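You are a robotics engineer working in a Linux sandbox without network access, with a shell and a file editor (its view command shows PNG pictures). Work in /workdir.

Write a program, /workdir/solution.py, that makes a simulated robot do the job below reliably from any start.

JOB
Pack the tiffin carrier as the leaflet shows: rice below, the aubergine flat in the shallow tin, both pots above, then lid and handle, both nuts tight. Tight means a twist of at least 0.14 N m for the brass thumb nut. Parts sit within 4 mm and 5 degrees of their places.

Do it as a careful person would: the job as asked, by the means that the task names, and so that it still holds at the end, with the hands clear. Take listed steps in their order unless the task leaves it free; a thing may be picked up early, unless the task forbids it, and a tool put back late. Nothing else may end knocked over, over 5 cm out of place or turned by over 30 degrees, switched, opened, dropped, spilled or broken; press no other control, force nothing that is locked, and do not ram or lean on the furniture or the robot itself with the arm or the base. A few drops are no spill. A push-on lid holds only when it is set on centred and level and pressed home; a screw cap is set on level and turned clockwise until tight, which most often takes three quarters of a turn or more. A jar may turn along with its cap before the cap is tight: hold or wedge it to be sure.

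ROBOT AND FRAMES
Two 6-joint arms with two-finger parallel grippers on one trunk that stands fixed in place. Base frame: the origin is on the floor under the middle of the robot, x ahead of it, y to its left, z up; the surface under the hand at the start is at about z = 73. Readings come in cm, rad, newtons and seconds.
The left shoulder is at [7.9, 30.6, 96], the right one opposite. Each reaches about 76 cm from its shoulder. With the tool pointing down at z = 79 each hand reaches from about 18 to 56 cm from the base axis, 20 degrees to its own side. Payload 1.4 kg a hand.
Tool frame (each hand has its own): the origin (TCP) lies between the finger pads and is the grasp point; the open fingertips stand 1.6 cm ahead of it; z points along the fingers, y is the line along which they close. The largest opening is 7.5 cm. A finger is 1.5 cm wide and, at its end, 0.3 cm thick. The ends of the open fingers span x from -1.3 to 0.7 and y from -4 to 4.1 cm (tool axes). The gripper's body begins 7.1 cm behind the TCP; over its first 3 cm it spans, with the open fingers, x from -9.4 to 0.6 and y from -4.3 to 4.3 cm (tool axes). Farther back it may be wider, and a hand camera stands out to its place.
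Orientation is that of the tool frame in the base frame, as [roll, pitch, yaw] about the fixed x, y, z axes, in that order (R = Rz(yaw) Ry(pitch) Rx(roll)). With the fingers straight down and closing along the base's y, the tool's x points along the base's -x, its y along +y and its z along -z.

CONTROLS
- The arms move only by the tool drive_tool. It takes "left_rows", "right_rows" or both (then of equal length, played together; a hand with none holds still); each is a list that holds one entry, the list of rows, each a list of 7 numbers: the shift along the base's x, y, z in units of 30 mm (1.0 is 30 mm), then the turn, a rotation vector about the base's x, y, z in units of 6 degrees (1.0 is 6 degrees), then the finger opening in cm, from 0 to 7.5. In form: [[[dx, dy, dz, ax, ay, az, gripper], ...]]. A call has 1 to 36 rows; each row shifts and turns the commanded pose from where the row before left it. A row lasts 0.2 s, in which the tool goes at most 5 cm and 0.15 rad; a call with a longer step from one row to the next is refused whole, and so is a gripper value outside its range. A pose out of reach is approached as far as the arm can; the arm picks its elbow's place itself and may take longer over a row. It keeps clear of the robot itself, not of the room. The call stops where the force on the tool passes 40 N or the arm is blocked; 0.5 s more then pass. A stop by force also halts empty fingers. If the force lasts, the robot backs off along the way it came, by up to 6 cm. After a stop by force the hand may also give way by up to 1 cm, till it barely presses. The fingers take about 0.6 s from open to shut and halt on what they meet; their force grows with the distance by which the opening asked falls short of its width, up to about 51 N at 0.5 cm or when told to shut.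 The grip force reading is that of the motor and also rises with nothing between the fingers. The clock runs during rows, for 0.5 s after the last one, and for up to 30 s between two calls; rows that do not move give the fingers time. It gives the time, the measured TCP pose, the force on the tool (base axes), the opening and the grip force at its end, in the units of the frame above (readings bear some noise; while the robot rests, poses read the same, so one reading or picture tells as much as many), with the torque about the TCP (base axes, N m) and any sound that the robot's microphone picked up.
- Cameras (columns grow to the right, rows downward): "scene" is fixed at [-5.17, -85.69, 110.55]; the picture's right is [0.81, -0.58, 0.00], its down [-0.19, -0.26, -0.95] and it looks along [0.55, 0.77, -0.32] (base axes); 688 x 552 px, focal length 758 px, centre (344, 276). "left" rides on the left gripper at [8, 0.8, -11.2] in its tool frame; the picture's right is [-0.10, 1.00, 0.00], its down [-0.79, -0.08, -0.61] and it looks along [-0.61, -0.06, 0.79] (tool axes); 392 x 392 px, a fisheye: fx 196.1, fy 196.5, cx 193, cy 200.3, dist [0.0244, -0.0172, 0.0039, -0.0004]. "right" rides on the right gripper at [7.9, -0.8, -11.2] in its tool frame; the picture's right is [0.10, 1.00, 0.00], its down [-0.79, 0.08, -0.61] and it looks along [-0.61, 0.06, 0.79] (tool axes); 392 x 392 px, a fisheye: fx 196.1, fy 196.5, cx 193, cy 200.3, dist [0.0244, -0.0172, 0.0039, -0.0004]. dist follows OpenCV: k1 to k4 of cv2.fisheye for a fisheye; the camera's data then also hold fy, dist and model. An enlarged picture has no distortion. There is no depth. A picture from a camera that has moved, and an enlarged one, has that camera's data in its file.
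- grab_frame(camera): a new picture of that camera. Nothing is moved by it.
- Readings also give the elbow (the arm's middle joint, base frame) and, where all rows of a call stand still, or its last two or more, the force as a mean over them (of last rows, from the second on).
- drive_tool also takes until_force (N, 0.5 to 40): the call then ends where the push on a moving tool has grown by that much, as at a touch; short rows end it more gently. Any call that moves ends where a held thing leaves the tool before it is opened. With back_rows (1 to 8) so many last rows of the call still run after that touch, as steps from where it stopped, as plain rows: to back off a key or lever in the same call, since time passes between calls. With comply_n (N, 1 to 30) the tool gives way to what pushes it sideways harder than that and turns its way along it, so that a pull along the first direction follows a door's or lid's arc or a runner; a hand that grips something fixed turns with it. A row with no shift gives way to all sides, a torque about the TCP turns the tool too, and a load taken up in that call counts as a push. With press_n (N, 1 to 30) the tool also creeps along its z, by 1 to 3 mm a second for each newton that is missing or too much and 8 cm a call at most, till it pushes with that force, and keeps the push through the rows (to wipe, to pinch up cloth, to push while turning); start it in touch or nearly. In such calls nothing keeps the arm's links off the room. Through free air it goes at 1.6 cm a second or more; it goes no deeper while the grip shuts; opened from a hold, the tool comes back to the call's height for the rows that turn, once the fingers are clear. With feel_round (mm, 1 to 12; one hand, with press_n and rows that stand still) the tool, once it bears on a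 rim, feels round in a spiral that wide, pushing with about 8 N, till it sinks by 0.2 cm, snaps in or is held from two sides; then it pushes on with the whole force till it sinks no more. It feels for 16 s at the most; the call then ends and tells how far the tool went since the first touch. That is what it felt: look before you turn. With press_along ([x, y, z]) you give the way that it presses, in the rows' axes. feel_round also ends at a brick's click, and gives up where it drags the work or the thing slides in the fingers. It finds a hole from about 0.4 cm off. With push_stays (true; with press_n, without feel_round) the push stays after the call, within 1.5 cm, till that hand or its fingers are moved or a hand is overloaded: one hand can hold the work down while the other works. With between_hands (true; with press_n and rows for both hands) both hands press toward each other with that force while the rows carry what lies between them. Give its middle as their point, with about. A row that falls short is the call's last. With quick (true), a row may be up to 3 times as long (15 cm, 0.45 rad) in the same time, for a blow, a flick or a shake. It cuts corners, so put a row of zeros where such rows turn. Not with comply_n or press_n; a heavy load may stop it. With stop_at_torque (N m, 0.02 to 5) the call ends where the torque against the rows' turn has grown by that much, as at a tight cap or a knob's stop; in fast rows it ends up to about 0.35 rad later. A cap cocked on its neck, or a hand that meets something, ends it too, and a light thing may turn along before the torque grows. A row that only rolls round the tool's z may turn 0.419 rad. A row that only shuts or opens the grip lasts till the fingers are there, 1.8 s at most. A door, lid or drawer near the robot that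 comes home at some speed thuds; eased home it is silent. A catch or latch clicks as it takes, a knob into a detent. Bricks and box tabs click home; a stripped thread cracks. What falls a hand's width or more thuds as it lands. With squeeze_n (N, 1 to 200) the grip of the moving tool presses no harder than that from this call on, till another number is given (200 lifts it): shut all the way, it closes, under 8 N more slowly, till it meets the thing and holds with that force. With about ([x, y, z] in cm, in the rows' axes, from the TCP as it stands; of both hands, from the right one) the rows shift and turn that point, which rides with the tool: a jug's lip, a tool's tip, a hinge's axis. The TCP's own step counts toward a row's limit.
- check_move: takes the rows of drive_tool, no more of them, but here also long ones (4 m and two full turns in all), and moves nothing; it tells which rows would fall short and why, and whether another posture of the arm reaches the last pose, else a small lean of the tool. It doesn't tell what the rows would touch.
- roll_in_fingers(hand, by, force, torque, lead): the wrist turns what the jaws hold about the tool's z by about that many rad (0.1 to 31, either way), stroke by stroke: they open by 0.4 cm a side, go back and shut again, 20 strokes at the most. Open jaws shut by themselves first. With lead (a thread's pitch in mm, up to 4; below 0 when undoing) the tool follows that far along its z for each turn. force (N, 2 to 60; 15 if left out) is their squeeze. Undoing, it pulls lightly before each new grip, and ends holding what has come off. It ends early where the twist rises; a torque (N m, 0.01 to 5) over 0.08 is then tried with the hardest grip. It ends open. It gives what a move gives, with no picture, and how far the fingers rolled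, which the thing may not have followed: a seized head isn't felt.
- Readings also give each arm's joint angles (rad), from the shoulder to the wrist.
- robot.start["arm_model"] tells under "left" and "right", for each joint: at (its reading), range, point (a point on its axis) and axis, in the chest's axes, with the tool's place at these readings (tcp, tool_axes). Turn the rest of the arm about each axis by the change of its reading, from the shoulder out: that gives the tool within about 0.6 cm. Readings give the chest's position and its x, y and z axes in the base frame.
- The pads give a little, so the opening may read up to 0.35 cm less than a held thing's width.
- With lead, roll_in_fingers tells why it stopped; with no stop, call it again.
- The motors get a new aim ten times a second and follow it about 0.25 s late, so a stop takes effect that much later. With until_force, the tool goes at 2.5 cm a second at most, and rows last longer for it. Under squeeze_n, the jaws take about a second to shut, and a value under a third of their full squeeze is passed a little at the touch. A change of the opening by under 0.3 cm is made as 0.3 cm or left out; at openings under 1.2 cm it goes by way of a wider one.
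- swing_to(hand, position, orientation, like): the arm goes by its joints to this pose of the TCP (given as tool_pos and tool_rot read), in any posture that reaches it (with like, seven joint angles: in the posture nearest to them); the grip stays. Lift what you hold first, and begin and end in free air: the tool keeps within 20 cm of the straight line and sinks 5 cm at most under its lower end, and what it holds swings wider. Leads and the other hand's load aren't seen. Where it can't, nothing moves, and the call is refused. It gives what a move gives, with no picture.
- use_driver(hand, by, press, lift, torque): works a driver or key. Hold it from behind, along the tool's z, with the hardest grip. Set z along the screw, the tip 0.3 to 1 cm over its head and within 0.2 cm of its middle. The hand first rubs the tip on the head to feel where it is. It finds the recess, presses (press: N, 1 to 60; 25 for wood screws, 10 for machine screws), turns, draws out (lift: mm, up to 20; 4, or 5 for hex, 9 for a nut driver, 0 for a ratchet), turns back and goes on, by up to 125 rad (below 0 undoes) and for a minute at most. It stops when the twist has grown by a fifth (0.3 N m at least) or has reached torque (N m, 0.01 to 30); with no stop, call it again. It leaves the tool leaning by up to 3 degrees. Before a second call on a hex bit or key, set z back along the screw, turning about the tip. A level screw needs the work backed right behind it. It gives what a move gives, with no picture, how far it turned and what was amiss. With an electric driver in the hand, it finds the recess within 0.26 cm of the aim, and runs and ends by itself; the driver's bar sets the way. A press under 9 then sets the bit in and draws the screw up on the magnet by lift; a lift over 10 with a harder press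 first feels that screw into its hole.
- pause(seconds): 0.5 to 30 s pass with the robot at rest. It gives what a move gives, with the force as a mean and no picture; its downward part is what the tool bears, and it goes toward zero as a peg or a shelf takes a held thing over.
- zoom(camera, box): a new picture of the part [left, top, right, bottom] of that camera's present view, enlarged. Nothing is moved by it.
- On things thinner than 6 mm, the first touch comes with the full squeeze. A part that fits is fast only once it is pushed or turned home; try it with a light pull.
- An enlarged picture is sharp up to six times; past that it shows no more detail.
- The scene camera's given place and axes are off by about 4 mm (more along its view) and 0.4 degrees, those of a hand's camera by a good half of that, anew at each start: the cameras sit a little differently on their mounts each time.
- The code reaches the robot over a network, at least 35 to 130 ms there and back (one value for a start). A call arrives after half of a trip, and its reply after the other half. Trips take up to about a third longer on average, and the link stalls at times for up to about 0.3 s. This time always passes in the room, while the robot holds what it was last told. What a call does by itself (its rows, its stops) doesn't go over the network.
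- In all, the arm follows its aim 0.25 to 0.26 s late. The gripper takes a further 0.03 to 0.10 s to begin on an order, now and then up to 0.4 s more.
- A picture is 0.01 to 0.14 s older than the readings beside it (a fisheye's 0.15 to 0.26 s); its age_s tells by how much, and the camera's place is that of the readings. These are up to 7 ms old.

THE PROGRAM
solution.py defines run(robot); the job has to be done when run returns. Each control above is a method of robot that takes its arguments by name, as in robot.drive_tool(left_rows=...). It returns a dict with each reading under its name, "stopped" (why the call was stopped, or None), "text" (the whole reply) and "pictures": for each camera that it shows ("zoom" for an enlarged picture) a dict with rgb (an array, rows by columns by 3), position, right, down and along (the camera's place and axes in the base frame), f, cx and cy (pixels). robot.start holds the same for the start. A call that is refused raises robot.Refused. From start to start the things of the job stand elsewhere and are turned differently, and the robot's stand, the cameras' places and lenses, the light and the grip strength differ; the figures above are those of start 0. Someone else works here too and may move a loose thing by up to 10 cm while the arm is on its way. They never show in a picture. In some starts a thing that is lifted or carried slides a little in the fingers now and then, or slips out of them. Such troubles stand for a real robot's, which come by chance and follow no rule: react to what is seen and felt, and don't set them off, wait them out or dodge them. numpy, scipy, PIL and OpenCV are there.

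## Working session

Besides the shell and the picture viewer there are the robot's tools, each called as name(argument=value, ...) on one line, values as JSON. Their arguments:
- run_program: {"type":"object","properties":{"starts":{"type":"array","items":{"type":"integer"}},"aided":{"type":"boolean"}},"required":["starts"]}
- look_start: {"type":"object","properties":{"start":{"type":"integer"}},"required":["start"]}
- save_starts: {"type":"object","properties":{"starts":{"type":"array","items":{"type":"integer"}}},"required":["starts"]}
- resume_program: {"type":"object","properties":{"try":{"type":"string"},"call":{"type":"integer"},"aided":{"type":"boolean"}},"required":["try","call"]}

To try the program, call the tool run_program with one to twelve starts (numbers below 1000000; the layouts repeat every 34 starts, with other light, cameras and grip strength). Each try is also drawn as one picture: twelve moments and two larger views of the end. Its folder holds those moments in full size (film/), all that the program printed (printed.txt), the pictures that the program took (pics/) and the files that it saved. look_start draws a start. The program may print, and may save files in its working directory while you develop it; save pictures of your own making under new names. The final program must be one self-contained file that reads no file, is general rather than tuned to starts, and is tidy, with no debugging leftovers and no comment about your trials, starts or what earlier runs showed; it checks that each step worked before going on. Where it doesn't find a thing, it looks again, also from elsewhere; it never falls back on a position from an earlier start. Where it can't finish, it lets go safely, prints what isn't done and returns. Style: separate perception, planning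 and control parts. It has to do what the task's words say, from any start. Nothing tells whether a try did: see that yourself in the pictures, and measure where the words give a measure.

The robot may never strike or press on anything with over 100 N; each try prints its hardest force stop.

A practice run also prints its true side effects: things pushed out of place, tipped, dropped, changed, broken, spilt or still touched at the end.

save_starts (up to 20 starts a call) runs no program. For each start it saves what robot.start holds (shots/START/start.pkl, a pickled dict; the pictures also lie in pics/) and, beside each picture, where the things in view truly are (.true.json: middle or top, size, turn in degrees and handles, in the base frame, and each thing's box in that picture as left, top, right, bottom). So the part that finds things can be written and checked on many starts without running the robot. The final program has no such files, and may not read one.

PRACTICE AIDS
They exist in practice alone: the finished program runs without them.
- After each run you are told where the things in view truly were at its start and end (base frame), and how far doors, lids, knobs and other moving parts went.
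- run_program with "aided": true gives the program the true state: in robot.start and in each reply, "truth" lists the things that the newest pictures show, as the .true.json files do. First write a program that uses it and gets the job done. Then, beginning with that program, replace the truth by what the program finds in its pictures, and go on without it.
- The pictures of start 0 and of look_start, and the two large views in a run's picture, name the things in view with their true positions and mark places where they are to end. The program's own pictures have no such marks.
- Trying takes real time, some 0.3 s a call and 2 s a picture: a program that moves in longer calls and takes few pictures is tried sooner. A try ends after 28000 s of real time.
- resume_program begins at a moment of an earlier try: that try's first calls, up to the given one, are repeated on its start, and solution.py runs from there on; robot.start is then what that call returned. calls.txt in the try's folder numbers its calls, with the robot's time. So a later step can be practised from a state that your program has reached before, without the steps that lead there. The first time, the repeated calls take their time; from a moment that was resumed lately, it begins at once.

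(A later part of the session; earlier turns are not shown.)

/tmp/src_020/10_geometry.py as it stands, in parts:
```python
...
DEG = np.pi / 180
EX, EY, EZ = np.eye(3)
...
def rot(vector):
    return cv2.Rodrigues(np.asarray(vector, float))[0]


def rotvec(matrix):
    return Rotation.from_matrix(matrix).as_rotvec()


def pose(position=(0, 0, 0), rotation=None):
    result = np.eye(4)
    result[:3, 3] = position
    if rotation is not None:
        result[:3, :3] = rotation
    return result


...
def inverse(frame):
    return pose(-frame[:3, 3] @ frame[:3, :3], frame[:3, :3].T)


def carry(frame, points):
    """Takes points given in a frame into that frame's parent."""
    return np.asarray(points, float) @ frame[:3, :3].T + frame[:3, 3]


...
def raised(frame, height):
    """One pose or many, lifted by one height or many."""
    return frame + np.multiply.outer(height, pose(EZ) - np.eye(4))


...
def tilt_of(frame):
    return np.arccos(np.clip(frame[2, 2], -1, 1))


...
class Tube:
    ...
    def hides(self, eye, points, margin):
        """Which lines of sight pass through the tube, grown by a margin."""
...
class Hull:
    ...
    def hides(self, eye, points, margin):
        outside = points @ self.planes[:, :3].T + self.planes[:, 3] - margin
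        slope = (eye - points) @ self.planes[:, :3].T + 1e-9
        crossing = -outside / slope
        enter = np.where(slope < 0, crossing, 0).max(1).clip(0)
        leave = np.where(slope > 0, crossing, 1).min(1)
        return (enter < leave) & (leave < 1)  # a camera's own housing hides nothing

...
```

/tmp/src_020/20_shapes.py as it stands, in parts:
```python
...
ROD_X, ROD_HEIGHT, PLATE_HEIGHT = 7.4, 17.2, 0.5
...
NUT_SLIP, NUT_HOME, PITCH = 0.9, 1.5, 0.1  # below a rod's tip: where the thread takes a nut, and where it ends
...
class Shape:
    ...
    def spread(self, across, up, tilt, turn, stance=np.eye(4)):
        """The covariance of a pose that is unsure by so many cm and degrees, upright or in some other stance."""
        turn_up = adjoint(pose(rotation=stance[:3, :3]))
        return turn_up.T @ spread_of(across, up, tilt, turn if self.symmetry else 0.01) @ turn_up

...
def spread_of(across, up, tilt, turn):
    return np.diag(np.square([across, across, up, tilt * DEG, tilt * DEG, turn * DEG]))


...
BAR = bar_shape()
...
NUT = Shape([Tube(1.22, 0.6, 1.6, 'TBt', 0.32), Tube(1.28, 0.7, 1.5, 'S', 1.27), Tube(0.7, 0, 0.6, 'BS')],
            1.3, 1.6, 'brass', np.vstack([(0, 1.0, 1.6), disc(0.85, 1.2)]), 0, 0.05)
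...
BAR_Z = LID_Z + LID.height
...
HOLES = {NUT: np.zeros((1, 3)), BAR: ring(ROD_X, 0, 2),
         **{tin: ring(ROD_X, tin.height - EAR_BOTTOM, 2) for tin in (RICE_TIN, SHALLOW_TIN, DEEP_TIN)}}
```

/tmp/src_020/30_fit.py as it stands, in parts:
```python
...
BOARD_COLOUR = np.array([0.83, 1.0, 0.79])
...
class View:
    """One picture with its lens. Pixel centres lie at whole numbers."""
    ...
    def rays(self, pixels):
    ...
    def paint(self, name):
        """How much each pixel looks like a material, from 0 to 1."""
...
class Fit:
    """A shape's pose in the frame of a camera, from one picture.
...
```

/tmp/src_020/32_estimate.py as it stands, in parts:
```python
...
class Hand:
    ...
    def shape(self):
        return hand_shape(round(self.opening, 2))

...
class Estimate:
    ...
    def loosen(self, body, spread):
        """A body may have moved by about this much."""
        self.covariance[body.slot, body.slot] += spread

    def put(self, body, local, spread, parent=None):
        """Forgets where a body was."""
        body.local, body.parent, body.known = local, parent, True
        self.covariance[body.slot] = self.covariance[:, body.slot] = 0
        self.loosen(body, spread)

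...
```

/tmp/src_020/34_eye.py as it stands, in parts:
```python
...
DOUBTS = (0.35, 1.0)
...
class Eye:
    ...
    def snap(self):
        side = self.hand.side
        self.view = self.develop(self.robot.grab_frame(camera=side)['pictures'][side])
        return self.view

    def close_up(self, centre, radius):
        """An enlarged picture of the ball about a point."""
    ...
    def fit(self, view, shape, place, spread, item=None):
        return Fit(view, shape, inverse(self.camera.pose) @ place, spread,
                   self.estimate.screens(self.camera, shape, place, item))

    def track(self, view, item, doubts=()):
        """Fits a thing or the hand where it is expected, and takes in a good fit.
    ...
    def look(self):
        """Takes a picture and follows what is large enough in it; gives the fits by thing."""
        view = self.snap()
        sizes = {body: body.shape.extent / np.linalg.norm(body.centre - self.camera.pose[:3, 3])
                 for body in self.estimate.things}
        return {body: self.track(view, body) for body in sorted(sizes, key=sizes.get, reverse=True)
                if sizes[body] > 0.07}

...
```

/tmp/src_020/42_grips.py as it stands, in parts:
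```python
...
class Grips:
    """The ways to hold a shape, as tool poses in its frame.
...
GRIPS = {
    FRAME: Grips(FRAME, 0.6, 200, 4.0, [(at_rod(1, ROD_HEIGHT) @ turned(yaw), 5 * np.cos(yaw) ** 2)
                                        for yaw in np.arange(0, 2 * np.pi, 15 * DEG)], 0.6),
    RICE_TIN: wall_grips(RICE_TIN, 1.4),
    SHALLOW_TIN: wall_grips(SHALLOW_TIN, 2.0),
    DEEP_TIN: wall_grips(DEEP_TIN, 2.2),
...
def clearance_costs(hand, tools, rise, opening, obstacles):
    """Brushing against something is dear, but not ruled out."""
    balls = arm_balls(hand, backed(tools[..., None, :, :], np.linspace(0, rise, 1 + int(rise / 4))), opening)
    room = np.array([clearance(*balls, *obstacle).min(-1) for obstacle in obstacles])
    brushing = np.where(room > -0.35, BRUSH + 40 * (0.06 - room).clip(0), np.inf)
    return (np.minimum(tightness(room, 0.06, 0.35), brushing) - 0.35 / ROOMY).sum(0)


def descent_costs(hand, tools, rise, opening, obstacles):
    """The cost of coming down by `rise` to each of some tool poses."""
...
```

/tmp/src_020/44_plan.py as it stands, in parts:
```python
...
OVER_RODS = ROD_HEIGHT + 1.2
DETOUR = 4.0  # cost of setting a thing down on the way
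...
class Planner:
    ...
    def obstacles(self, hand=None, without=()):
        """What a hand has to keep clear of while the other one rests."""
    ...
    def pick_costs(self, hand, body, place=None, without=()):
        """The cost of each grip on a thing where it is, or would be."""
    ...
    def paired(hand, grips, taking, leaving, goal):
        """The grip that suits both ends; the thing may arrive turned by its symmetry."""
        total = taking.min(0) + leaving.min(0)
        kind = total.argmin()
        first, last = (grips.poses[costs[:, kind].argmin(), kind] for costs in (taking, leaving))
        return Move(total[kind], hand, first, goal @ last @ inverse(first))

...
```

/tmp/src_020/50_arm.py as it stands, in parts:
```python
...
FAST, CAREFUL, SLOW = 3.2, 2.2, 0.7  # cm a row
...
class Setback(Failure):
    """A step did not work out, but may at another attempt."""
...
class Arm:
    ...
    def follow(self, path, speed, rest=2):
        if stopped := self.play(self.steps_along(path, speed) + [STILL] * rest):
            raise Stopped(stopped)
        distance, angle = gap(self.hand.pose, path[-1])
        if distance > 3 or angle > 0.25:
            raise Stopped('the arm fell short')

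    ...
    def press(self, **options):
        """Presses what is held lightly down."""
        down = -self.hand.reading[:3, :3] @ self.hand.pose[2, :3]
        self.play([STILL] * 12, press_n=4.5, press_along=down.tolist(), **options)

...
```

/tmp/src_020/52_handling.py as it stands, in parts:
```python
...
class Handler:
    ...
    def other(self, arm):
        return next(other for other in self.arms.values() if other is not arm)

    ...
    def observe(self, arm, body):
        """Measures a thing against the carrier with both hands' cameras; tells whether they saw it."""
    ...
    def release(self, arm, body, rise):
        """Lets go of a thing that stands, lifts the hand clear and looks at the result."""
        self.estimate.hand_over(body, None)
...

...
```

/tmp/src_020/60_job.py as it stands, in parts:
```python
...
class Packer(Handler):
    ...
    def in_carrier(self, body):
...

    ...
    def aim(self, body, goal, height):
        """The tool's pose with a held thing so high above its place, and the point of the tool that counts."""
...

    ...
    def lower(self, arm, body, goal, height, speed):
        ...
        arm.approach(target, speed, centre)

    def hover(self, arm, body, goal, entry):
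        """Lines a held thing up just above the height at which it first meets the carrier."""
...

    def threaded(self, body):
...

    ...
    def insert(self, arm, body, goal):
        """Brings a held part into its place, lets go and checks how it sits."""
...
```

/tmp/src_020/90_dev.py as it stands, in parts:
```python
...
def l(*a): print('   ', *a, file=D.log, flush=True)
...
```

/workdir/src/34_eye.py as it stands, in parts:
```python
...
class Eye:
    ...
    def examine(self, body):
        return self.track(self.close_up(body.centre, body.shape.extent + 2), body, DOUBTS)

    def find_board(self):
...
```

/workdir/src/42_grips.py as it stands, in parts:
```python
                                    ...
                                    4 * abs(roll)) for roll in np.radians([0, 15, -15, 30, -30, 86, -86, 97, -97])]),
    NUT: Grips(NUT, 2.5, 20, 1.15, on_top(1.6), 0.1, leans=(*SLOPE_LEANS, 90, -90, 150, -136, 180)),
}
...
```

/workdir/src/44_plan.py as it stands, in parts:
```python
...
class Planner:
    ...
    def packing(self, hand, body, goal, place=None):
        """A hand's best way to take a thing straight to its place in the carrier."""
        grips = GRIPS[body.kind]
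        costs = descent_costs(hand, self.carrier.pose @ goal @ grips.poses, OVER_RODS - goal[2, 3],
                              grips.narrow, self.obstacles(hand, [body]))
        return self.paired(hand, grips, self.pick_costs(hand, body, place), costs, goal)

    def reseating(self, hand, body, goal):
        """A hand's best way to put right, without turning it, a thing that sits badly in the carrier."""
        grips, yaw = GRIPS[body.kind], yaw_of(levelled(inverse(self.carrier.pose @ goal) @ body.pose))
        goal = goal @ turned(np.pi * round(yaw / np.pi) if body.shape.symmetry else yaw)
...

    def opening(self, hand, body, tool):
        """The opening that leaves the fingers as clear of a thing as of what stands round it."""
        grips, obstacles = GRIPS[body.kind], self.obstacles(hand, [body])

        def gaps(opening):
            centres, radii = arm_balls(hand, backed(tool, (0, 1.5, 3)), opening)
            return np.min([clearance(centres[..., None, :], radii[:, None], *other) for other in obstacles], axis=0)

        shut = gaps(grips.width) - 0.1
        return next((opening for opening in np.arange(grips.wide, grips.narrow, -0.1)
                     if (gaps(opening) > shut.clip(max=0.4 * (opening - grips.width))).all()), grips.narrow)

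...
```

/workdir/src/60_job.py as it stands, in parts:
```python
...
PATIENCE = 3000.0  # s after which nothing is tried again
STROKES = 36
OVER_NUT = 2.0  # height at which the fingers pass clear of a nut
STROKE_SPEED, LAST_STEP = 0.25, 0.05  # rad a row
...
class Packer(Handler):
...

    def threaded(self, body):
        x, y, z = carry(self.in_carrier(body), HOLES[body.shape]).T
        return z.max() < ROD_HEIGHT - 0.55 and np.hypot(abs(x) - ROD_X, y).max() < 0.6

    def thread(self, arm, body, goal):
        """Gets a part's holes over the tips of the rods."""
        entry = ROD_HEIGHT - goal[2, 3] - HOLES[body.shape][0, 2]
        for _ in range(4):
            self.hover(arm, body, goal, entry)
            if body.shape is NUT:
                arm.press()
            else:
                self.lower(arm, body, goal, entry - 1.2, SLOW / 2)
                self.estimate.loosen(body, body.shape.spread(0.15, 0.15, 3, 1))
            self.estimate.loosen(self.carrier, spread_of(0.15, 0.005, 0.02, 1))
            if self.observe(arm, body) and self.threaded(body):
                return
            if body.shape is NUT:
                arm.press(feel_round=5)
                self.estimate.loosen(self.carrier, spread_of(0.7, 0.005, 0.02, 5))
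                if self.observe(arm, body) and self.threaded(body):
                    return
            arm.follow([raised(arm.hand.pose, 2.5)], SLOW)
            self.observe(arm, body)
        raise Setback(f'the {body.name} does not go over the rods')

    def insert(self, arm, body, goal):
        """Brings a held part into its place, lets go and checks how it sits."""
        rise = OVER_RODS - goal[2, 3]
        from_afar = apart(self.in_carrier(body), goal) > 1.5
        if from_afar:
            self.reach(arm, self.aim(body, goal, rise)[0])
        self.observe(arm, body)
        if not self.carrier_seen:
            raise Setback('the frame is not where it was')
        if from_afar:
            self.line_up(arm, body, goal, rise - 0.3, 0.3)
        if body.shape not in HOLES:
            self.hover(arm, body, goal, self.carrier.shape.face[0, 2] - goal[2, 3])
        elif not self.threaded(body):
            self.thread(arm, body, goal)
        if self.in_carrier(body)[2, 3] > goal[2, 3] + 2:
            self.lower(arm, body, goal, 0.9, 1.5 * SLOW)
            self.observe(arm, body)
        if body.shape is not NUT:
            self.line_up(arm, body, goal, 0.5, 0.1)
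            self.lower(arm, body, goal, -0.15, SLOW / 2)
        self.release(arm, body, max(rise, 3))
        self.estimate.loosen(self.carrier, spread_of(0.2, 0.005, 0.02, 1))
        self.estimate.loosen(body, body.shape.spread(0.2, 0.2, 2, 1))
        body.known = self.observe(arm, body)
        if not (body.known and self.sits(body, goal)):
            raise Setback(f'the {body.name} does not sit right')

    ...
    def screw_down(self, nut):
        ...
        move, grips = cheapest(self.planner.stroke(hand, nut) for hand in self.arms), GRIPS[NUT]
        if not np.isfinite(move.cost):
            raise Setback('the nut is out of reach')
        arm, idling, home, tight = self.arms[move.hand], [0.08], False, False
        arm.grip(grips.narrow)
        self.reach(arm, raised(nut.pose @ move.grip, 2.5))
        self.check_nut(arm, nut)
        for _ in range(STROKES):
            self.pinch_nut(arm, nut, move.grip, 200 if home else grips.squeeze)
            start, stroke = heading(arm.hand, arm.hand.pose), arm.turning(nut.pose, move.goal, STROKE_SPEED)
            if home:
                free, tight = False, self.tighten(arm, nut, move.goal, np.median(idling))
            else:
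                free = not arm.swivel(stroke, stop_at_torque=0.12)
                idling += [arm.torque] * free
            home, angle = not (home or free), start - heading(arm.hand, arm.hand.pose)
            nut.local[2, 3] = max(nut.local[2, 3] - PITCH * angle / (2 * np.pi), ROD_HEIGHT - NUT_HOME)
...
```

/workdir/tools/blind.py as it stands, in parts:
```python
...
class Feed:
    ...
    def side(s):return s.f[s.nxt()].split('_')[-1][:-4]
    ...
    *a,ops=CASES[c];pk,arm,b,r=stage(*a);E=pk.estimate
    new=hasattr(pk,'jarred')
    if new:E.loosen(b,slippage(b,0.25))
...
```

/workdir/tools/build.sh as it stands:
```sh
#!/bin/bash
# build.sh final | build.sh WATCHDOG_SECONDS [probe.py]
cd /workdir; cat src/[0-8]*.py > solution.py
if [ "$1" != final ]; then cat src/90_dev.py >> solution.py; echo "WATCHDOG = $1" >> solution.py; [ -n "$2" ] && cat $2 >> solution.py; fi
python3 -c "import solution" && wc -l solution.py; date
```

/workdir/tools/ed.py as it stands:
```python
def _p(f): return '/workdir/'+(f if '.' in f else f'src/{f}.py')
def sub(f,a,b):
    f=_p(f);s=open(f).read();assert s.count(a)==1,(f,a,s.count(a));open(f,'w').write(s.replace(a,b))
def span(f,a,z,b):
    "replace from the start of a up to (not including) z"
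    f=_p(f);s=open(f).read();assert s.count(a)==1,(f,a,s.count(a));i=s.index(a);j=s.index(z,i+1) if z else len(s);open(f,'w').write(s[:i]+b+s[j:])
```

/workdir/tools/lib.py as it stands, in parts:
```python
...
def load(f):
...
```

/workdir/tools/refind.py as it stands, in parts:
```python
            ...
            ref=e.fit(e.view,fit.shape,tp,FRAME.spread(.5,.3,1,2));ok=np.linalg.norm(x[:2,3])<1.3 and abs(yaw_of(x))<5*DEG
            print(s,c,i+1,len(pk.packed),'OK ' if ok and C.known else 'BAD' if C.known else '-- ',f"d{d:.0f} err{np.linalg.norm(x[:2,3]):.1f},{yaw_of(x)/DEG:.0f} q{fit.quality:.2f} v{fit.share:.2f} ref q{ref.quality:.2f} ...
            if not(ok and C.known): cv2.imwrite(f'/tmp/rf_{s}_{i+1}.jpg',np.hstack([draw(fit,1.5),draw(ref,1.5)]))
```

View /workdir/pics/m.jpg

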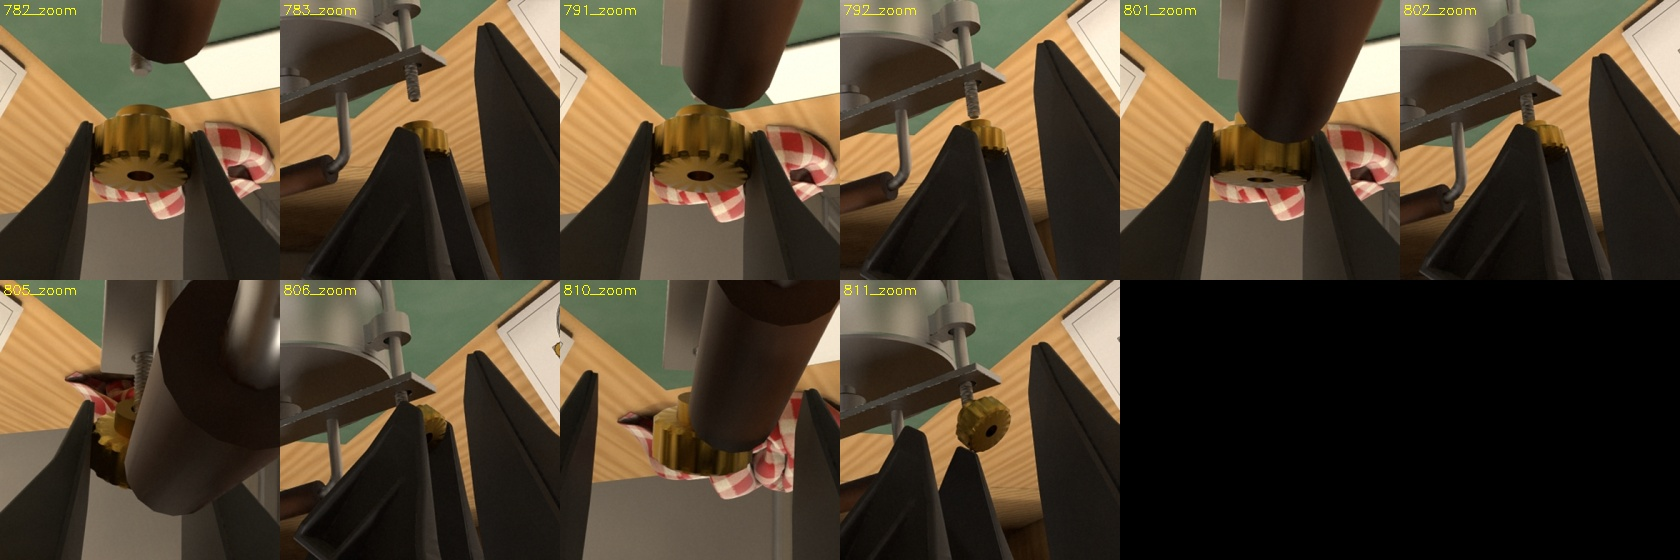

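```bash
cd /workdir/tools; cat >> _e.py <<'E'
span('60_job','    def threaded(','    def insert(','''    def threaded(self, body):
        x, y, z = carry(self.in_carrier(body), HOLES[body.shape]).T
        return z.max() < ROD_HEIGHT - 0.55 and np.hypot(abs(x) - ROD_X, y).max() < 0.6 and tilt_of(body.pose) < ASKEW

    def went_on(self, arm, body, shove=0.15):
        """Measures a held part afresh after a push at the rods; tells whether it is on them."""
        slide = body.shape.spread(0.15, 0.15, 3, 1) * (body.shape is not NUT)
        self.estimate.loosen(body, slide + pivoting(body, 12 if body.shape is NUT else 4))
        self.estimate.loosen(self.carrier, spread_of(shove, 0.005, 0.02, 7 * shove))
        return self.observe(arm, body) and self.threaded(body)

    def thread(self, arm, body, goal):
        """Gets a part's holes over the tips of the rods."""
        entry = ROD_HEIGHT - goal[2, 3] - HOLES[body.shape][0, 2]
        for _ in range(4):
            self.hover(arm, body, goal, entry)
            if body.shape is NUT:
                arm.press()
            else:
                self.lower(arm, body, goal, entry - 1.2, SLOW / 2)
            if self.went_on(arm, body):
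                return
            if body.shape is NUT and tilt_of(body.pose) < ASKEW / 2:
                arm.press(feel_round=5)
                if self.went_on(arm, body, 0.7):
                    return
            arm.follow([raised(arm.hand.pose, 2.5)], SLOW)
            self.estimate.loosen(body, pivoting(body, 4))
            self.observe(arm, body)
        raise Setback(f'the {body.name} does not go over the rods')

''')
sub('60_job','''            self.lower(arm, body, goal, -0.15, SLOW / 2)
        self.release(''','''            self.lower(arm, body, goal, -0.15, SLOW / 2)
        if body.shape is BAR and not self.went_on(arm, body):
            raise Setback('the handle rests on a rod')
        self.release(''')
sub('60_job','''STROKES = 36
''','''ASKEW = 24 * DEG  # a thing that has turned this far in the fingers is taken anew
STROKES, STROKE_SQUEEZE = 36, 20
''')
sub('60_job','200 if home else grips.squeeze','200 if home else STROKE_SQUEEZE')
sub('42_grips','Grips(NUT, 2.5, 20,','Grips(NUT, 2.5, 32,')
sub('44_plan','''        grips = GRIPS[body.kind]
        costs = descent_costs(hand, self.carrier.pose @ goal @ grips.poses, OVER_RODS - goal[2, 3],
                              grips.narrow, self.obstacles(hand, [body]))
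        return self.paired(''','''        grips = GRIPS[body.kind]
        costs = descent_costs(hand, self.carrier.pose @ goal @ grips.poses, OVER_RODS - goal[2, 3],
                              grips.narrow, self.obstacles(hand, [body]))
        if body.shape is NUT:  # it has to be pressed on nearly along the fingers, and in the camera's sight
            cameras = (raised(goal, NUT_SLIP - BAR_Z) @ grips.poses @ hand.mount)[..., :3, 3].reshape(-1, 3)
            hidden = BAR.hides(raised(goal, NUT_SLIP - BAR_Z)[:3, 3], cameras, 0.6).reshape(costs.shape)
            costs += DETOUR * hidden + 8 * (grips.costs - 0.6).clip(0)
        return self.paired(''')
E
python3 _e.py && python3 - <<'E'
s=open('blind.py').read()
a=s.index("    new=hasattr");b=s.index("    del b0")
s=s[:a]+'''    E.loosen(b,b.shape.spread(0.15,0.1,1 if b.shape is NUT else 3,3)+pivoting(b,12 if c=='1037' else 2));b0=b.local;sh=None
    for o in ops:
        if o=='o':
            if r.side()!=arm.side:pk.other(arm).eye.look()
            n=r.n;arm.eye.snap();r.n=n
            if sh:pk.went_on(arm,b,sh);sh=0
            else:
                if sh==0:E.loosen(b,pivoting(b,4));sh=None
                pk.observe(arm,b)
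            l('THR',pk.threaded(b),carry(pk.in_carrier(b),HOLES[b.shape]).round(2).tolist(),'hand',(rotvec(b.local[:3,:3]@b0[:3,:3].T)/DEG).round())
        else:sh=.7 if o=='F' else .15
'''+s[b:]
open('blind.py','w').write(s)
E
./build.sh 4500; S='UNSEEN|THR' timeout 300 python3 blind.py 1055 1043 1037| cut -c1-150; grep -n "def hides" -A22 ../src/10_geometry.py | head -60
```

```text
2612 solution.py
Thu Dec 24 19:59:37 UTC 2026
1055
 THR False [[-7.66, 0.4, 18.66], [7.14, 0.33, 18.82]] hand [ 1. -0. -0.]
 THR False [[-7.29, -0.09, 18.24], [7.51, 0.0, 18.31]] hand [ 1. -0. -0.]
 THR False [[-7.29, -0.09, 17.71], [7.51, 0.02, 17.7]] hand [ 1. -1. -0.]
 THR False [[-7.22, -0.44, 17.13], [7.58, -0.38, 17.07]] hand [14. -2. 3.]
 THR False [[-7.52, 0.96, 18.95], [7.28, 0.95, 18.7]] hand [14. -2. 3.]
 THR False [[-7.19, -0.42, 17.92], [7.55, -0.12, 16.68]] hand [14. -2. 3.]
 THR False [[-7.2, -0.51, 17.53], [7.54, -0.13, 16.25]] hand [14. -2. 3.]
 THR False [[-7.2, -0.59, 17.21], [7.53, -0.11, 15.79]] hand [15. -3. 3.]
1043
 THR False [[-6.77, 0.22, 18.46]] hand [-0. 0. 0.]
 THR False [[-7.43, -0.11, 18.57]] hand [-0. 1. 0.]
 THR False [[-7.49, -0.05, 17.7]] hand [-0. 1. 0.]
 THR False [[-7.42, -0.14, 17.03]] hand [ 0. 20. -0.]
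 THR False [[-8.17, 0.01, 16.1]] hand [ 0. 16. 0.]
1037
 THR False [[7.52, 0.36, 18.56]] hand [ 0. 7. -0.]
 THR False [[7.09, 0.56, 18.6]] hand [ 0. 8. -0.]
 THR False [[6.97, 0.74, 18.03]] hand [ 0. 8. -0.]
 THR False [[6.83, 0.79, 17.66]] hand [ 0. 7. -0.]
 THR False [[6.43, -0.39, 16.98]] hand [ 0. 0. -0.]
 THR False [[6.36, -0.45, 19.14]] hand [ 0. -0. -0.]
 THR False [[7.01, 0.48, 19.32]] hand [ 0. -1. -0.]
 THR False [[6.95, 0.42, 18.27]] hand [ 0. -1. -0.]
 THR False [[6.88, 0.37, 17.58]] hand [ 0. -1. -0.]
 THR False [[7.15, 0.34, 17.67]] hand [ 2. 34. -0.]
 THR False [[7.06, 0.39, 19.73]] hand [ 0. 36. 0.]
 THR False [[7.2, 0.01, 19.45]] hand [ 0. 36. 0.]
170:    def hides(self, eye, points, margin):
171-        """Which lines of sight pass through the tube, grown by a margin."""
172-        start = carry(self.inverse, points)
173-        ray = carry(self.inverse, eye) - start + 1e-9
174-        ends = (np.array([[self.bottom - margin], [self.top + margin]]) - start[:, 2]) / ray[:, 2]
175-        a = (ray[:, :2] ** 2).sum(1)
176-        b = (ray[:, :2] * start[:, :2]).sum(1)
177-        c = (start[:, :2] ** 2).sum(1)
178-        root = np.sqrt(np.maximum(b * b - a * (c - (self.radius + margin) ** 2), 0))
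179-        enter = np.maximum(np.maximum(ends.min(0), (-b - root) / a), 0)
180-        leave = np.minimum(np.minimum(ends.max(0), (-b + root) / a), 1)
181-        widest = np.maximum((a * enter + 2 * b) * enter, (a * leave + 2 * b) * leave) + c
182-        return (enter < leave) & (widest > max(self.bore - margin, 0) ** 2)
183-
184-    def skin(self):
185-        heights = np.linspace(self.bottom, self.top, 2 + int((self.top - self.bottom) / 2))
186-        return carry(self.frame, np.vstack([ring(self.radius, z, 3 + int(4 * self.radius)) for z in heights]))
187-
188-    def distance(self, points):
189-        points = carry(self.inverse, points)
190-        radius = np.hypot(points[..., 0], points[..., 1])
191-        across = np.maximum(radius - self.radius, self.bore - radius if self.bore else -np.inf)
192-        along = np.maximum(points[..., 2] - self.top, self.bottom - points[..., 2])
--
215:    def hides(self, eye, points, margin):
216-        outside = points @ self.planes[:, :3].T + self.planes[:, 3] - margin
217-        slope = (eye - points) @ self.planes[:, :3].T + 1e-9
218-        crossing = -outside / slope
219-        enter = np.where(slope < 0, crossing, 0).max(1).clip(0)
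220-        leave = np.where(slope > 0, crossing, 1).min(1)
221-        return (enter < leave) & (leave < 1)  # a camera's own housing hides nothing
222-
223-    def skin(self):
224-        ends = np.array(list(itertools.combinations(self.corners, 2)))
225-        return np.linspace(ends[:, 0], ends[:, 1], 2 + int(np.ptp(self.corners, axis=0).max() / 3)).reshape(-1, 3)
226-
227-    def distance(self, points):
228-        return (points @ self.planes[:, :3].T + self.planes[:, 3]).max(-1)
229-
230-
231-def box(xs, ys, zs, border=()):
232-    return Hull(list(itertools.product(xs, ys, zs)), list(zip(border[:-1], border[1:])))
233-
234-
```

```bash
cd /workdir/tools; python3 mont.py /workdir/pics/m.jpg 9 180 $(ls ../runs/020_start1043/pics/*zoom.png | awk -F/ '{split($NF,a,"_"); if(a[1]>=812&&a[1]<=960)print}' | head -27); cat lib.py
```

```text
import sys,os,glob,pickle,json,time
os.environ['OMP_NUM_THREADS']='1';os.environ['OPENBLAS_NUM_THREADS']='1'
sys.path.insert(0,'/workdir/tools')
from mont import mont
P={}
for _f in sorted(glob.glob('/workdir/src/[0-8]*.py')): exec(compile(open(_f).read(),_f,'exec'))
np.set_printoptions(suppress=True,linewidth=200,precision=2)
SH={'frame':FRAME,'rice':RICE_TIN,'shallow':SHALLOW_TIN,'deep':DEEP_TIN,'round':ROUND,'dal':DAL_POT,'chutney':CHUTNEY_POT,'lid':LID,'bar':BAR,'nut':NUT,'platter':PLATTER,'board':BOARD}
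def shape_of(name):
    for k,v in SH.items():
        if k in name.split(): return v
def true_pose(t):
    s=shape_of(t['name']);c=t['centre']
    return upright(c[0],c[1],(c[2]-s.height/2) if t['tilt'] else t['foot_top_z'][0],(t['yaw']+(90 if s in(BOARD,PLATTER) else 0))*DEG)
def draw(fit,k=1,im=None):
    v=fit.view
    if im is None:im=cv2.resize((255*(v.rgb[...,::-1]/255)**.7).astype('u1'),None,fx=k,fy=k,interpolation=cv2.INTER_CUBIC)
    tr=fit.trace()
    if tr:
        d,w=tr.offsets(2.5)
        for u,a,b in zip(tr.pixels,d,w):
            cv2.circle(im,tuple((((u+.5)*k-.5)*16).round().astype(int).tolist()),14,(255,255,0) if b>0 and abs(a)<1.5 else (255,0,255),-1,cv2.LINE_AA,4)
    return im
def read_pose(r,s): return pose(r[s+'_tool_pos'],Rotation.from_euler('xyz',r[s+'_tool_rot']).as_matrix())
def load(f):
    p=json.load(open(f.replace('.png','.json')));p['rgb']=cv2.imread(f)[...,::-1].copy();return p
def ortho(v,cam,o,ex,ey,w,h,s):
    u=np.arange(w[0],w[1],1/s);vv=np.arange(h[1],h[0],-1/s);U,V=np.meshgrid(u,vv)
    X=np.array(o)+U[...,None]*ex+V[...,None]*ey;q=v.project(carry(inverse(cam),X))[0].astype('f')
    return cv2.remap(v.rgb[...,::-1].copy(),q[...,0],q[...,1],cv2.INTER_CUBIC)
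def grid(im,w,h,s,g=.5):
    im=(255*(im/255)**g).astype('u1');o=im.copy()
    for u in range(int(np.ceil(w[0])),int(w[1])+1):x=int(round((u-w[0])*s));cv2.line(o,(x,0),(x,9999),(255,255,0));cv2.putText(im,str(u),(x+2,12),0,.4,(0,0,255))
    for u in range(int(np.ceil(h[0])),int(h[1])+1):y=int(round((h[1]-u)*s));cv2.line(o,(0,y),(9999,y),(255,255,0));cv2.putText(im,str(u),(2,y-2),0,.4,(0,0,255))
    return cv2.addWeighted(im,.7,o,.3,0)
def calls(run,start):
    f=open(f'/workdir/runs/{int(run):03d}_start{start}/calls.pkl','rb');st=pickle.load(f);out=[]
    for _ in range(100000):
        try:out.append(pickle.load(f))
        except Exception:break
    return st,out
def picture(c):
    p=dict(list(c[2]['pictures'].values())[0]);p['rgb']=cv2.imdecode(p['rgb'],1);return p
def commands(st,cs,side):
    "(call, commanded pose, reading, rows, reply)"
    T=read_pose(st,side);out=[]
    for i,(n,k,r) in enumerate(cs):
        if side+'_rows' in k:
            rows=np.array(k[side+'_rows'][0]);T=T.copy()
            for x in rows:T[:3,3]+=x[:3]*3;T[:3,:3]=rot(x[3:6]*6*DEG)@T[:3,:3]
            if r['stopped']:T=read_pose(r,side)
            out.append((i+1,T,read_pose(r,side),rows,r))
    return out
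class _U(pickle.Unpickler):
    def persistent_load(s, k): return None if k == 'robot' else globals()[k[1:]] if k[0] == 'G' else SH[k]
def state(run,start,call): return _U(open(f'/workdir/runs/{int(run):03d}_start{start}/state_{call}.pkl','rb')).load()
def states(run,start): return sorted(int(f.split('_')[-1][:-4]) for f in glob.glob(f'/workdir/runs/{int(run):03d}_start{start}/state_*.pkl'))
def pics(cs): return {k+1:c for k,c in enumerate([(*c,i+1) for i,c in enumerate(cs) if c[2].get('pictures')])}
def arm_of(pk,side): return next(a for a in pk.arms.values() if a.side==side)
```

View /workdir/pics/m.jpg

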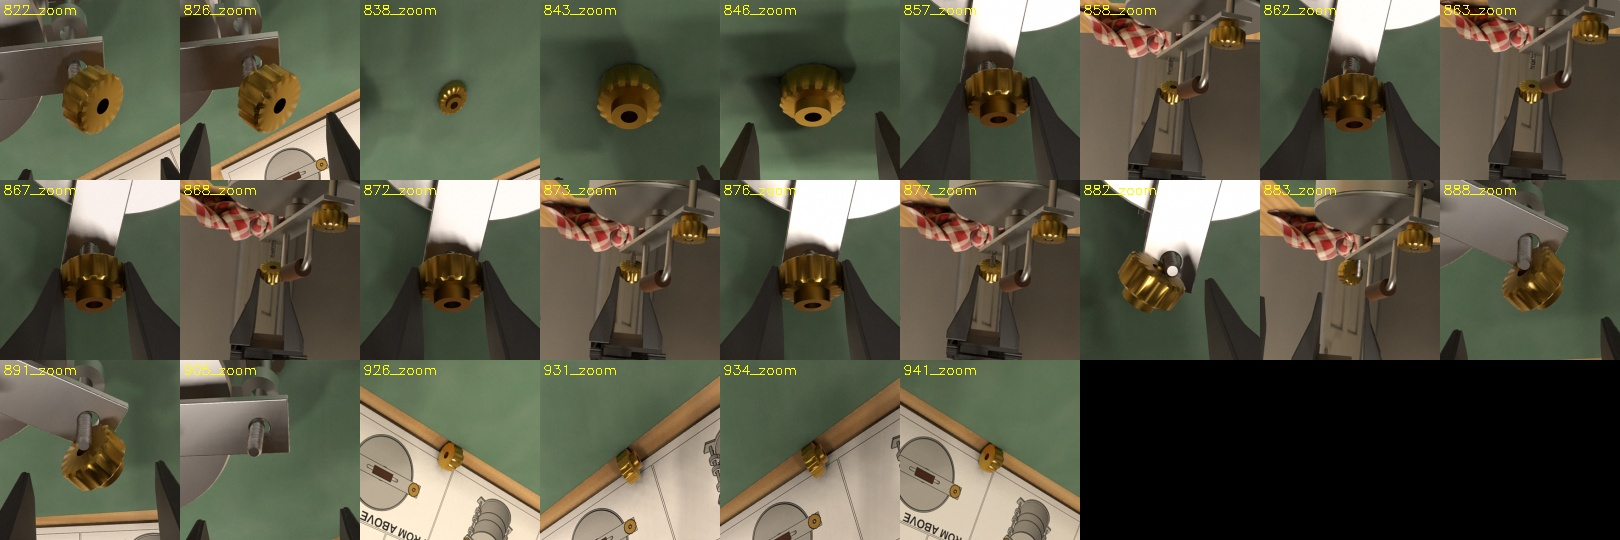

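```bash
cd /workdir/tools; cat > _a.py <<'E'
from lib import *
FL=pose(EZ*2.2,rot(EX*np.pi))
def test(run,st,n):
    p=load(f'/workdir/runs/{run:03d}_start{st}/pics/{n:03d}_zoom.png');v=View(p);g=v.smooth[v.paint('green')>.5];v=View(p,BOARD_COLOUR/np.median(g/g[:,1:2],axis=0))
    m=(v.paint('brass')>.5).astype('u1');k,lab,S,C=cv2.connectedComponentsWithStats(m);i=1+S[1:,4].argmax();c=S[i,:2]+S[i,2:4]/2
    ray=v.rays(c);d=2.56*v.focal[0]/S[i,2:4].max();out=[]
    R=inverse(v.reading)[:3,:3];G=pose(ray*d,R)@pose(-EZ*1.1)
    for g in (G,G@FL):
        sp=NUT.spread(.3,.1,3,0);a=ray@g[:3,:3];sp[:3,:3]+=np.outer(a,a)*.5
        f=Fit(v,NUT,g,sp);out.append(f'{f.quality:.2f}/{f.merit:.2f}')
    print(st,n,f'd{d:.0f}',*out)
for n in(838,843,846,763,766):test(20,1043,n)
for st in (62,70,87,89,91,95,97,99):
    L=open(f'/workdir/runs/018_start{st}/log.txt').read()
    import re
    fs=sorted(glob.glob(f'/workdir/runs/018_start{st}/pics/*_zoom.png'),key=lambda f:int(os.path.basename(f).split('_')[0]))
    N=sorted({int(os.path.basename(f).split('_')[0]) for f in glob.glob(f'/workdir/runs/018_start{st}/pics/*.png')}-{0})
    for m in re.findall(r'p(\d+) t\d+ w\d+ u\d+\] confirm nut .* t[01] ',L)[:2]:
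        try:test(18,st,N[int(m)-1])
        except Exception as e:print(st,m,repr(e)[:50])
E
timeout 200 python3 _a.py | paste - - -
```

```text
1043 838 d23 0.24/0.47 0.00/0.17	1043 843 d17 0.50/0.99 0.84/1.33	1043 846 d16 0.56/1.04 0.83/1.33
1043 763 d16 0.77/1.19 0.52/0.99	1043 766 d15 0.78/1.18 0.61/1.09	62 643 d17 0.84/1.25 0.53/0.95
62 646 d16 0.96/1.39 0.61/1.04	70 580 d16 0.85/1.27 0.66/1.10	70 583 d16 0.84/1.28 0.70/1.11
87 564 d17 0.77/1.23 0.46/0.94	87 567 d15 0.81/1.26 0.69/1.11	89 691 d18 0.70/1.15 0.59/1.04
89 694 d16 0.75/1.21 0.54/1.03	91 592 d17 0.78/1.23 0.66/1.10	91 595 d15 0.78/1.25 0.79/1.21
95 650 d17 0.74/1.23 0.67/1.16	95 653 d16 0.70/1.18 0.75/1.22	97 598 d17 0.68/1.15 0.47/0.93
97 601 d15 0.74/1.21 0.54/1.02	99 617 d17 0.78/1.22 0.57/1.02	99 620 d15 0.75/1.20 0.67/1.09
```

```bash
cd /workdir/tools; cat > _e.py <<'E'
from ed import *
sub('34_eye','''        return self.track(self.close_up(body.centre, body.shape.extent + 2), body, DOUBTS)
''','''        view = self.close_up(body.centre, body.shape.extent + 2)
        if body.shape is NUT and body.touched:  # from afar, it hardly shows which way up it has fallen
            flipped, spread = body.pose @ pose(EZ * NUT.height, rot(EX * np.pi)), NUT.spread(0.35, 0.3, 4, 0)
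            same, other = (self.fit(view, NUT, place, spread, body) for place in (body.pose, flipped))
            if other.convincing and other.merit > same.merit + 0.14:
                self.estimate.put(body, flipped, spread)
        return self.track(view, body, DOUBTS)
''')
sub('44_plan','''    def opening(self, hand, body, tool):
''','''    def admits(self, hand, tool):
        """Whether there is room for a hand at a pose."""
        return np.isfinite(clearance_costs(hand, tool, 0, hand.opening, self.obstacles(hand)))

    def opening(self, hand, body, tool):
''')
sub('60_job','''        if tilt_of(body.pose) > ASKEW:
            raise Setback(f'the {body.name} hangs askew in the fingers')
''','''        if tilt_of(body.pose) > ASKEW or not self.planner.admits(arm.hand, self.aim(body, goal, 0)[0]):
            raise Setback(f'the {body.name} hangs askew in the fingers')
''')
span('44_plan','        if body.shape is NUT:  # it has','        return self.paired(hand, grips, self.pick_costs(hand, body, place)','''        if body.shape is NUT:  # it is best pressed on along the fingers, and with the handle not in the camera's way
            tip = raised(goal, NUT_SLIP - BAR_Z)
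            hidden = BAR.hides(tip[:3, 3], (tip @ grips.poses @ hand.mount)[..., :3, 3].reshape(-1, 3), 0.6)
            costs += DETOUR * hidden.reshape(costs.shape) + 4 * (grips.costs - 0.6).clip(0)
''')
E
python3 _e.py; ./build.sh 4500; cat dry.py | head -70; cat dsum; ls /tmp/d0.txt /tmp/d1.txt; cp /tmp/d0.txt /tmp/d0_old.txt; cp /tmp/d1.txt /tmp/d1_old.txt; head -c 900 /tmp/d0.txt
```

```text
2622 solution.py
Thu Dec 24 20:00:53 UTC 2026
# logic/planner dry run with ideal perception and an ideal arm
from lib import *
from summ import things
import signal
V=os.environ.get('V')
class Mock:
    class Refused(Exception):pass
    def __init__(s,n):
        s.start=pickle.load(open(f'/workdir/shots/{n}/start.pkl','rb'));s.r=dict(s.start);s.r.pop('pictures');s.t=0;s.p=0;s.c=0
    def drive_tool(s,**k):
        s.c+=1;s.t+=.6
        for side in SIDES:
            if side+'_rows' in k:
                T=read_pose(s.r,side);rows=k[side+'_rows'][0];s.t+=.2*len(rows);assert len(rows)<=36
                for r in rows:
                    q=3 if k.get('quick') else 1
                    assert np.linalg.norm(r[:3])*3<5*q and np.linalg.norm(r[3:6])*6*DEG<(.419 if abs(unit(r[3:6])@T[:3,2])>.999 else .15*q) and 0<=r[6]<=7.5,r
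                    T[:3,3]+=np.array(r[:3])*3;T[:3,:3]=rot(np.radians(r[3:6])*6)@T[:3,:3]
                s.r=dict(s.r);s.r[side+'_tool_pos']=T[:3,3];s.r[side+'_tool_rot']=Rotation.from_matrix(T[:3,:3]).as_euler('xyz');s.r[side+'_grip_width']=max(r[6],s.w);s.r['stopped']=None
                if k.get('press_n'):s.r[side+'_tool_pos']=T[:3,3]-1.2*EZ;s.k=0
                if k.get('stop_at_torque'):s.k+=1;s.r['stopped']='torque' if s.k>12 else None
                s.r[side+'_wrist_torque']=[0,0,.4*(s.k>12)]
        return s.r
    w=k=0
    def roll_in_fingers(s,**k): return dict(s.r,text='tight',stopped=None)
    def pause(s,**k): return s.r
class F: at_rods=1; good=True;share=1;quality=.8;painted=1;merit=1.3;surprise=0;convincing=True
def look(e): m.p+=1;return {b:F for b in e.estimate.things}
def cu(e,*a): m.p+=1
def fb(e):
    pl=[t for t in TR if 'platter' in t['name']][0]['centre'];e.estimate.put(e.estimate.board,upright(pl[0]+3.5,pl[1]-34.2,73),spread_of(0,0,0,0))
def disc_(e,*a):
    for b in e.estimate.missing:
        t=next((t for t in TR if shape_of(t['name']) is b.shape),None)
        if b.touched: p=levelled(b.pose,e.estimate.floor([b.centre])[0])
        elif t is None:
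            print('unseen',b.name,end=' ');p=PK.planner.parking_spots(b)[-1]
        else:
            TR.remove(t);p=true_pose(t)
            if t['tilt']:
                d=carry(inverse(e.estimate.board.pose),t['centre'])[:2]/BOARD_HALF;k=abs(d).argmax();ax=np.eye(3)[k]*np.sign(d[k])*np.sin(t['tilt']*DEG)+EZ*np.cos(t['tilt']*DEG)
                p=pose(t['centre']-ax*b.shape.height/2,tipping(ax))
        e.estimate.put(b,p,spread_of(0,0,0,0))
Eye.look=look;Eye.close_up=cu;Eye.track=lambda *a:F;Eye.calibrate=lambda e:0;Eye.find_board=fb;Eye.find_platter=lambda e:0;Eye.discover=disc_
_pack=Packer.pack
def pack(s,sh,g):
    b=[b for b in s.loose if b.shape is sh][0]
    if os.environ.get('FALL') and sh is BAR and not hasattr(b,'fell'):
        sp=s.planner.parking_spots(b);b.touched=b.fell=True;b.local=sp[n%len(sp)]@turned(np.pi*(n%2))@FALLEN_BAR;print('FALL',b.centre.round(),round(s.planner.righting(b).cost,1),end=' ')
    return _pack(s,sh,g)
Packer.pack=pack
def wrapm(c,n,f):
    o=getattr(c,n)
    def g(*a,**k):
        t=time.process_time();r=o(*a,**k);TM[n]=TM.get(n,0)+time.process_time()-t;f(r,*a);return r
    setattr(c,n,g)
def init(r,s,rb):
    global PK;PK=s
wrapm(Packer,'__init__',init)
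wrapm(Planner,'site',lambda r,s,*a:print('site',None if r[0] is None else (*r[0][:2,3].round().astype(int).tolist(),round(yaw_of(r[0])/DEG)),[b.name for b in r[1]],end=' '))
def why(s,h,e):
    print('rests',[(k.side,v[:3,3].round(0),round(heading(k,v)/DEG)) for k,v in s.rests.items()],'hands',[k.pose[:3,3].round(0) for k in s.rests])
    for rise in (0,2.5,5,8,12,16):
        p=leg(h,h.pose,drawn_in(h,backed(h.pose,rise)));p=np.vstack([p,leg(h,p[-1],e)]);print(p[::8,:3,3].round().tolist());c,r=arm_balls(h,p,h.opening)
        print(rise,[(k,round(float(g.min()),1),int(g.argmin())) for k,o in enumerate(s.obstacles(h)) if (g:=clearance(c,r,*o)).min()<1.6],len(p),len(s.obstacles(h)),h.room(p).min().round(2))
def rt(r,s,h,e):
    if r is None and not os.environ.get('GO'):print('NOWAY',h.side,[(p[:3,3].round(1),round(heading(h,p)/DEG),round(np.arcsin(-p[2,0])/DEG),h.linkage.solve(p)[0].round(2),h.room(p).round(2)) for p in (h.pose,e)]);why(s,h,e);raise SystemExit
wrapm(Planner,'route',rt);wrapm(Planner,'lookouts',lambda *a:0);wrapm(Planner,'parking',lambda *a:0)
CO={}
def sb(s,msg):
#!/usr/bin/env python3
import re,sys
for q in re.split(r'(?<=\dp) *\n',open('/tmp/d0.txt').read()+open('/tmp/d1.txt').read()):
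    q=q.replace('\n',' ').replace('dal :','dal:').replace('The carrier is packed, and both nuts are tight.','OK')
    q=re.sub(r'site \([^)]*\) \[[^]]*\] ','',q)
    q=re.sub(r'\w+:[lr]-?\d+/([\d.]+) (?!>)',lambda m:m[0] if float(m[1])>6 else '',q)
    print(re.sub(r'/0.0 >','>',re.sub(r' \d+c \d+p','',q))[:400],end='; ')
/tmp/d0.txt
/tmp/d1.txt
0 site (37, -9, -60) [] fram:r11/0.0 > rice:l22/1.8 shal:l22/1.7 aube:l11/4.0 aube:l44/6.1 aube:r22/3.3 deep:r11/1.5 dal :r0/2.2 chut:r0/2.5 lid:r11/1.4 hand:r0/1.5 nut:r11/1.8 S195/6 nut:r11/1.9 S75/16 S195/6 The carrier is packed, and both nuts are tight.
| 770s 380c 291p 
1 site (39, -11, 120) ['lid'] lid:r11/0.0 > fram:l33/0.0 > rice:l33/2.7 shal:l33/2.2 aube:l44/5.7 aube:l11/0.0 > Trying again: there is no clear way
aube:r44/7.4 aube:l22/0.0 > aube:r22/3.6 deep:r22/2.6 dal :r33/4.1 chut:r0/2.3 lid:r11/1.4 hand:r11/2.1 nut:r11/1.8 S15/51 S195/6 nut:r0/1.8 S195/6 The carrier is packed, and both nuts are tight.
| 861s 421c 317p 
2 site (32, -9, 150) ['lid'] lid:r0/0.0 > fram:r22/0.0 > rice:l22/2.1 shal:l22/1.7 aube:l-11/4.1 aube:l11/3.7 aube:l22/3.8 deep:r11/1.7 dal :r0/3.0 chut:r0/2.1 lid:r11/1.4 hand:l22/1.4 nut:r11/1.6 S195/7 S195/5 nut:r11/1.6 S195/5 The carrier is packed, and both
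```

```bash
cd /workdir/tools; (GO=1 timeout 500 python3 dry.py $(seq 0 16) > /tmp/d0.txt 2>&1 &  GO=1 timeout 500 python3 dry.py $(seq 17 33) > /tmp/d1.txt 2>&1; wait); for f in "/tmp/d0_old.txt /tmp/d1_old.txt" "/tmp/d0.txt /tmp/d1.txt"; do cat $f | grep -c "is packed"; cat $f | grep -oE "Trying again: .*|Gave up.*" | sort | uniq -c; cat $f | tr '\n' ' ' | grep -oE "(^|p +)[0-9]+ (site|unseen)|nut:[lr]-?[0-9]+/[0-9.]+( >)?" | sed -E 's/^p +//; s/ (site|unseen)/:/; s/nut://' | tr '\n' ' '; echo; done
```

```text
34
      1 Trying again: there is no clear way
0: r11/1.8 r11/1.9 1: r11/1.8 r0/1.8 2: r11/1.6 r11/1.6 3: r11/0.0 > r0/1.8 r11/1.9 4: r11/1.7 r22/2.2 5: r11/1.7 r33/2.5 6: r11/1.7 r22/2.1 7: r11/1.6 r11/1.7 8: r90/0.0 > r11/1.6 r11/1.8 9: r11/1.6 r11/1.8 10: r11/1.7 r22/2.3 11: r11/1.7 r33/2.6 12: r0/1.7 r22/2.3 13: r11/1.6 r11/1.8 14: r11/1.7 r33/2.8 15: r11/1.7 r22/2.0 16: r11/1.6 r11/1.9 17: r11/1.8 r22/2.2 18: r11/1.7 r11/1.7 19: r11/1.7 r11/1.8 20: r11/1.8 r11/1.9 21: r11/1.6 r11/2.2 22: r11/1.7 r-22/2.2 23: r11/1.8 r33/2.7 24: r11/1.6 r11/1.7 25: r11/1.6 r-11/1.9 26: r11/1.6 r11/1.8 27: r11/1.6 l22/1.9 28: r33/2.9 r-30/2.6 29: r11/1.7 r-11/1.9 30: r11/1.8 r11/1.9 31: r11/0.0 > r11/1.7 r11/1.8 32: r11/1.7 l22/1.9 33: r11/1.7 r33/2.8 
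17
      1 Trying again: there is no clear way
0: r11/1.8 r11/1.9 1: r11/1.8 r0/1.8 2: r11/1.6 r11/1.6 3: r11/0.0 r11/1.8 r22/2.2 18: r11/1.7 r11/1.7 19: r11/1.7 r11/1.8 20: r11/1.8 r11/1.9 21: r11/1.6 r11/2.2 22: r11/1.7 r-22/2.2 23: r11/1.8 r33/4.4 24: r11/1.6 r11/1.7 25: r11/1.6 r-11/1.9 26: r11/1.6 r11/1.8 27: r11/1.6 l22/1.9 28: l-22/3.4 r-11/1.9 29: r11/1.7 r-11/1.9 30: r11/1.8 r11/1.9 31: r11/0.0 
```

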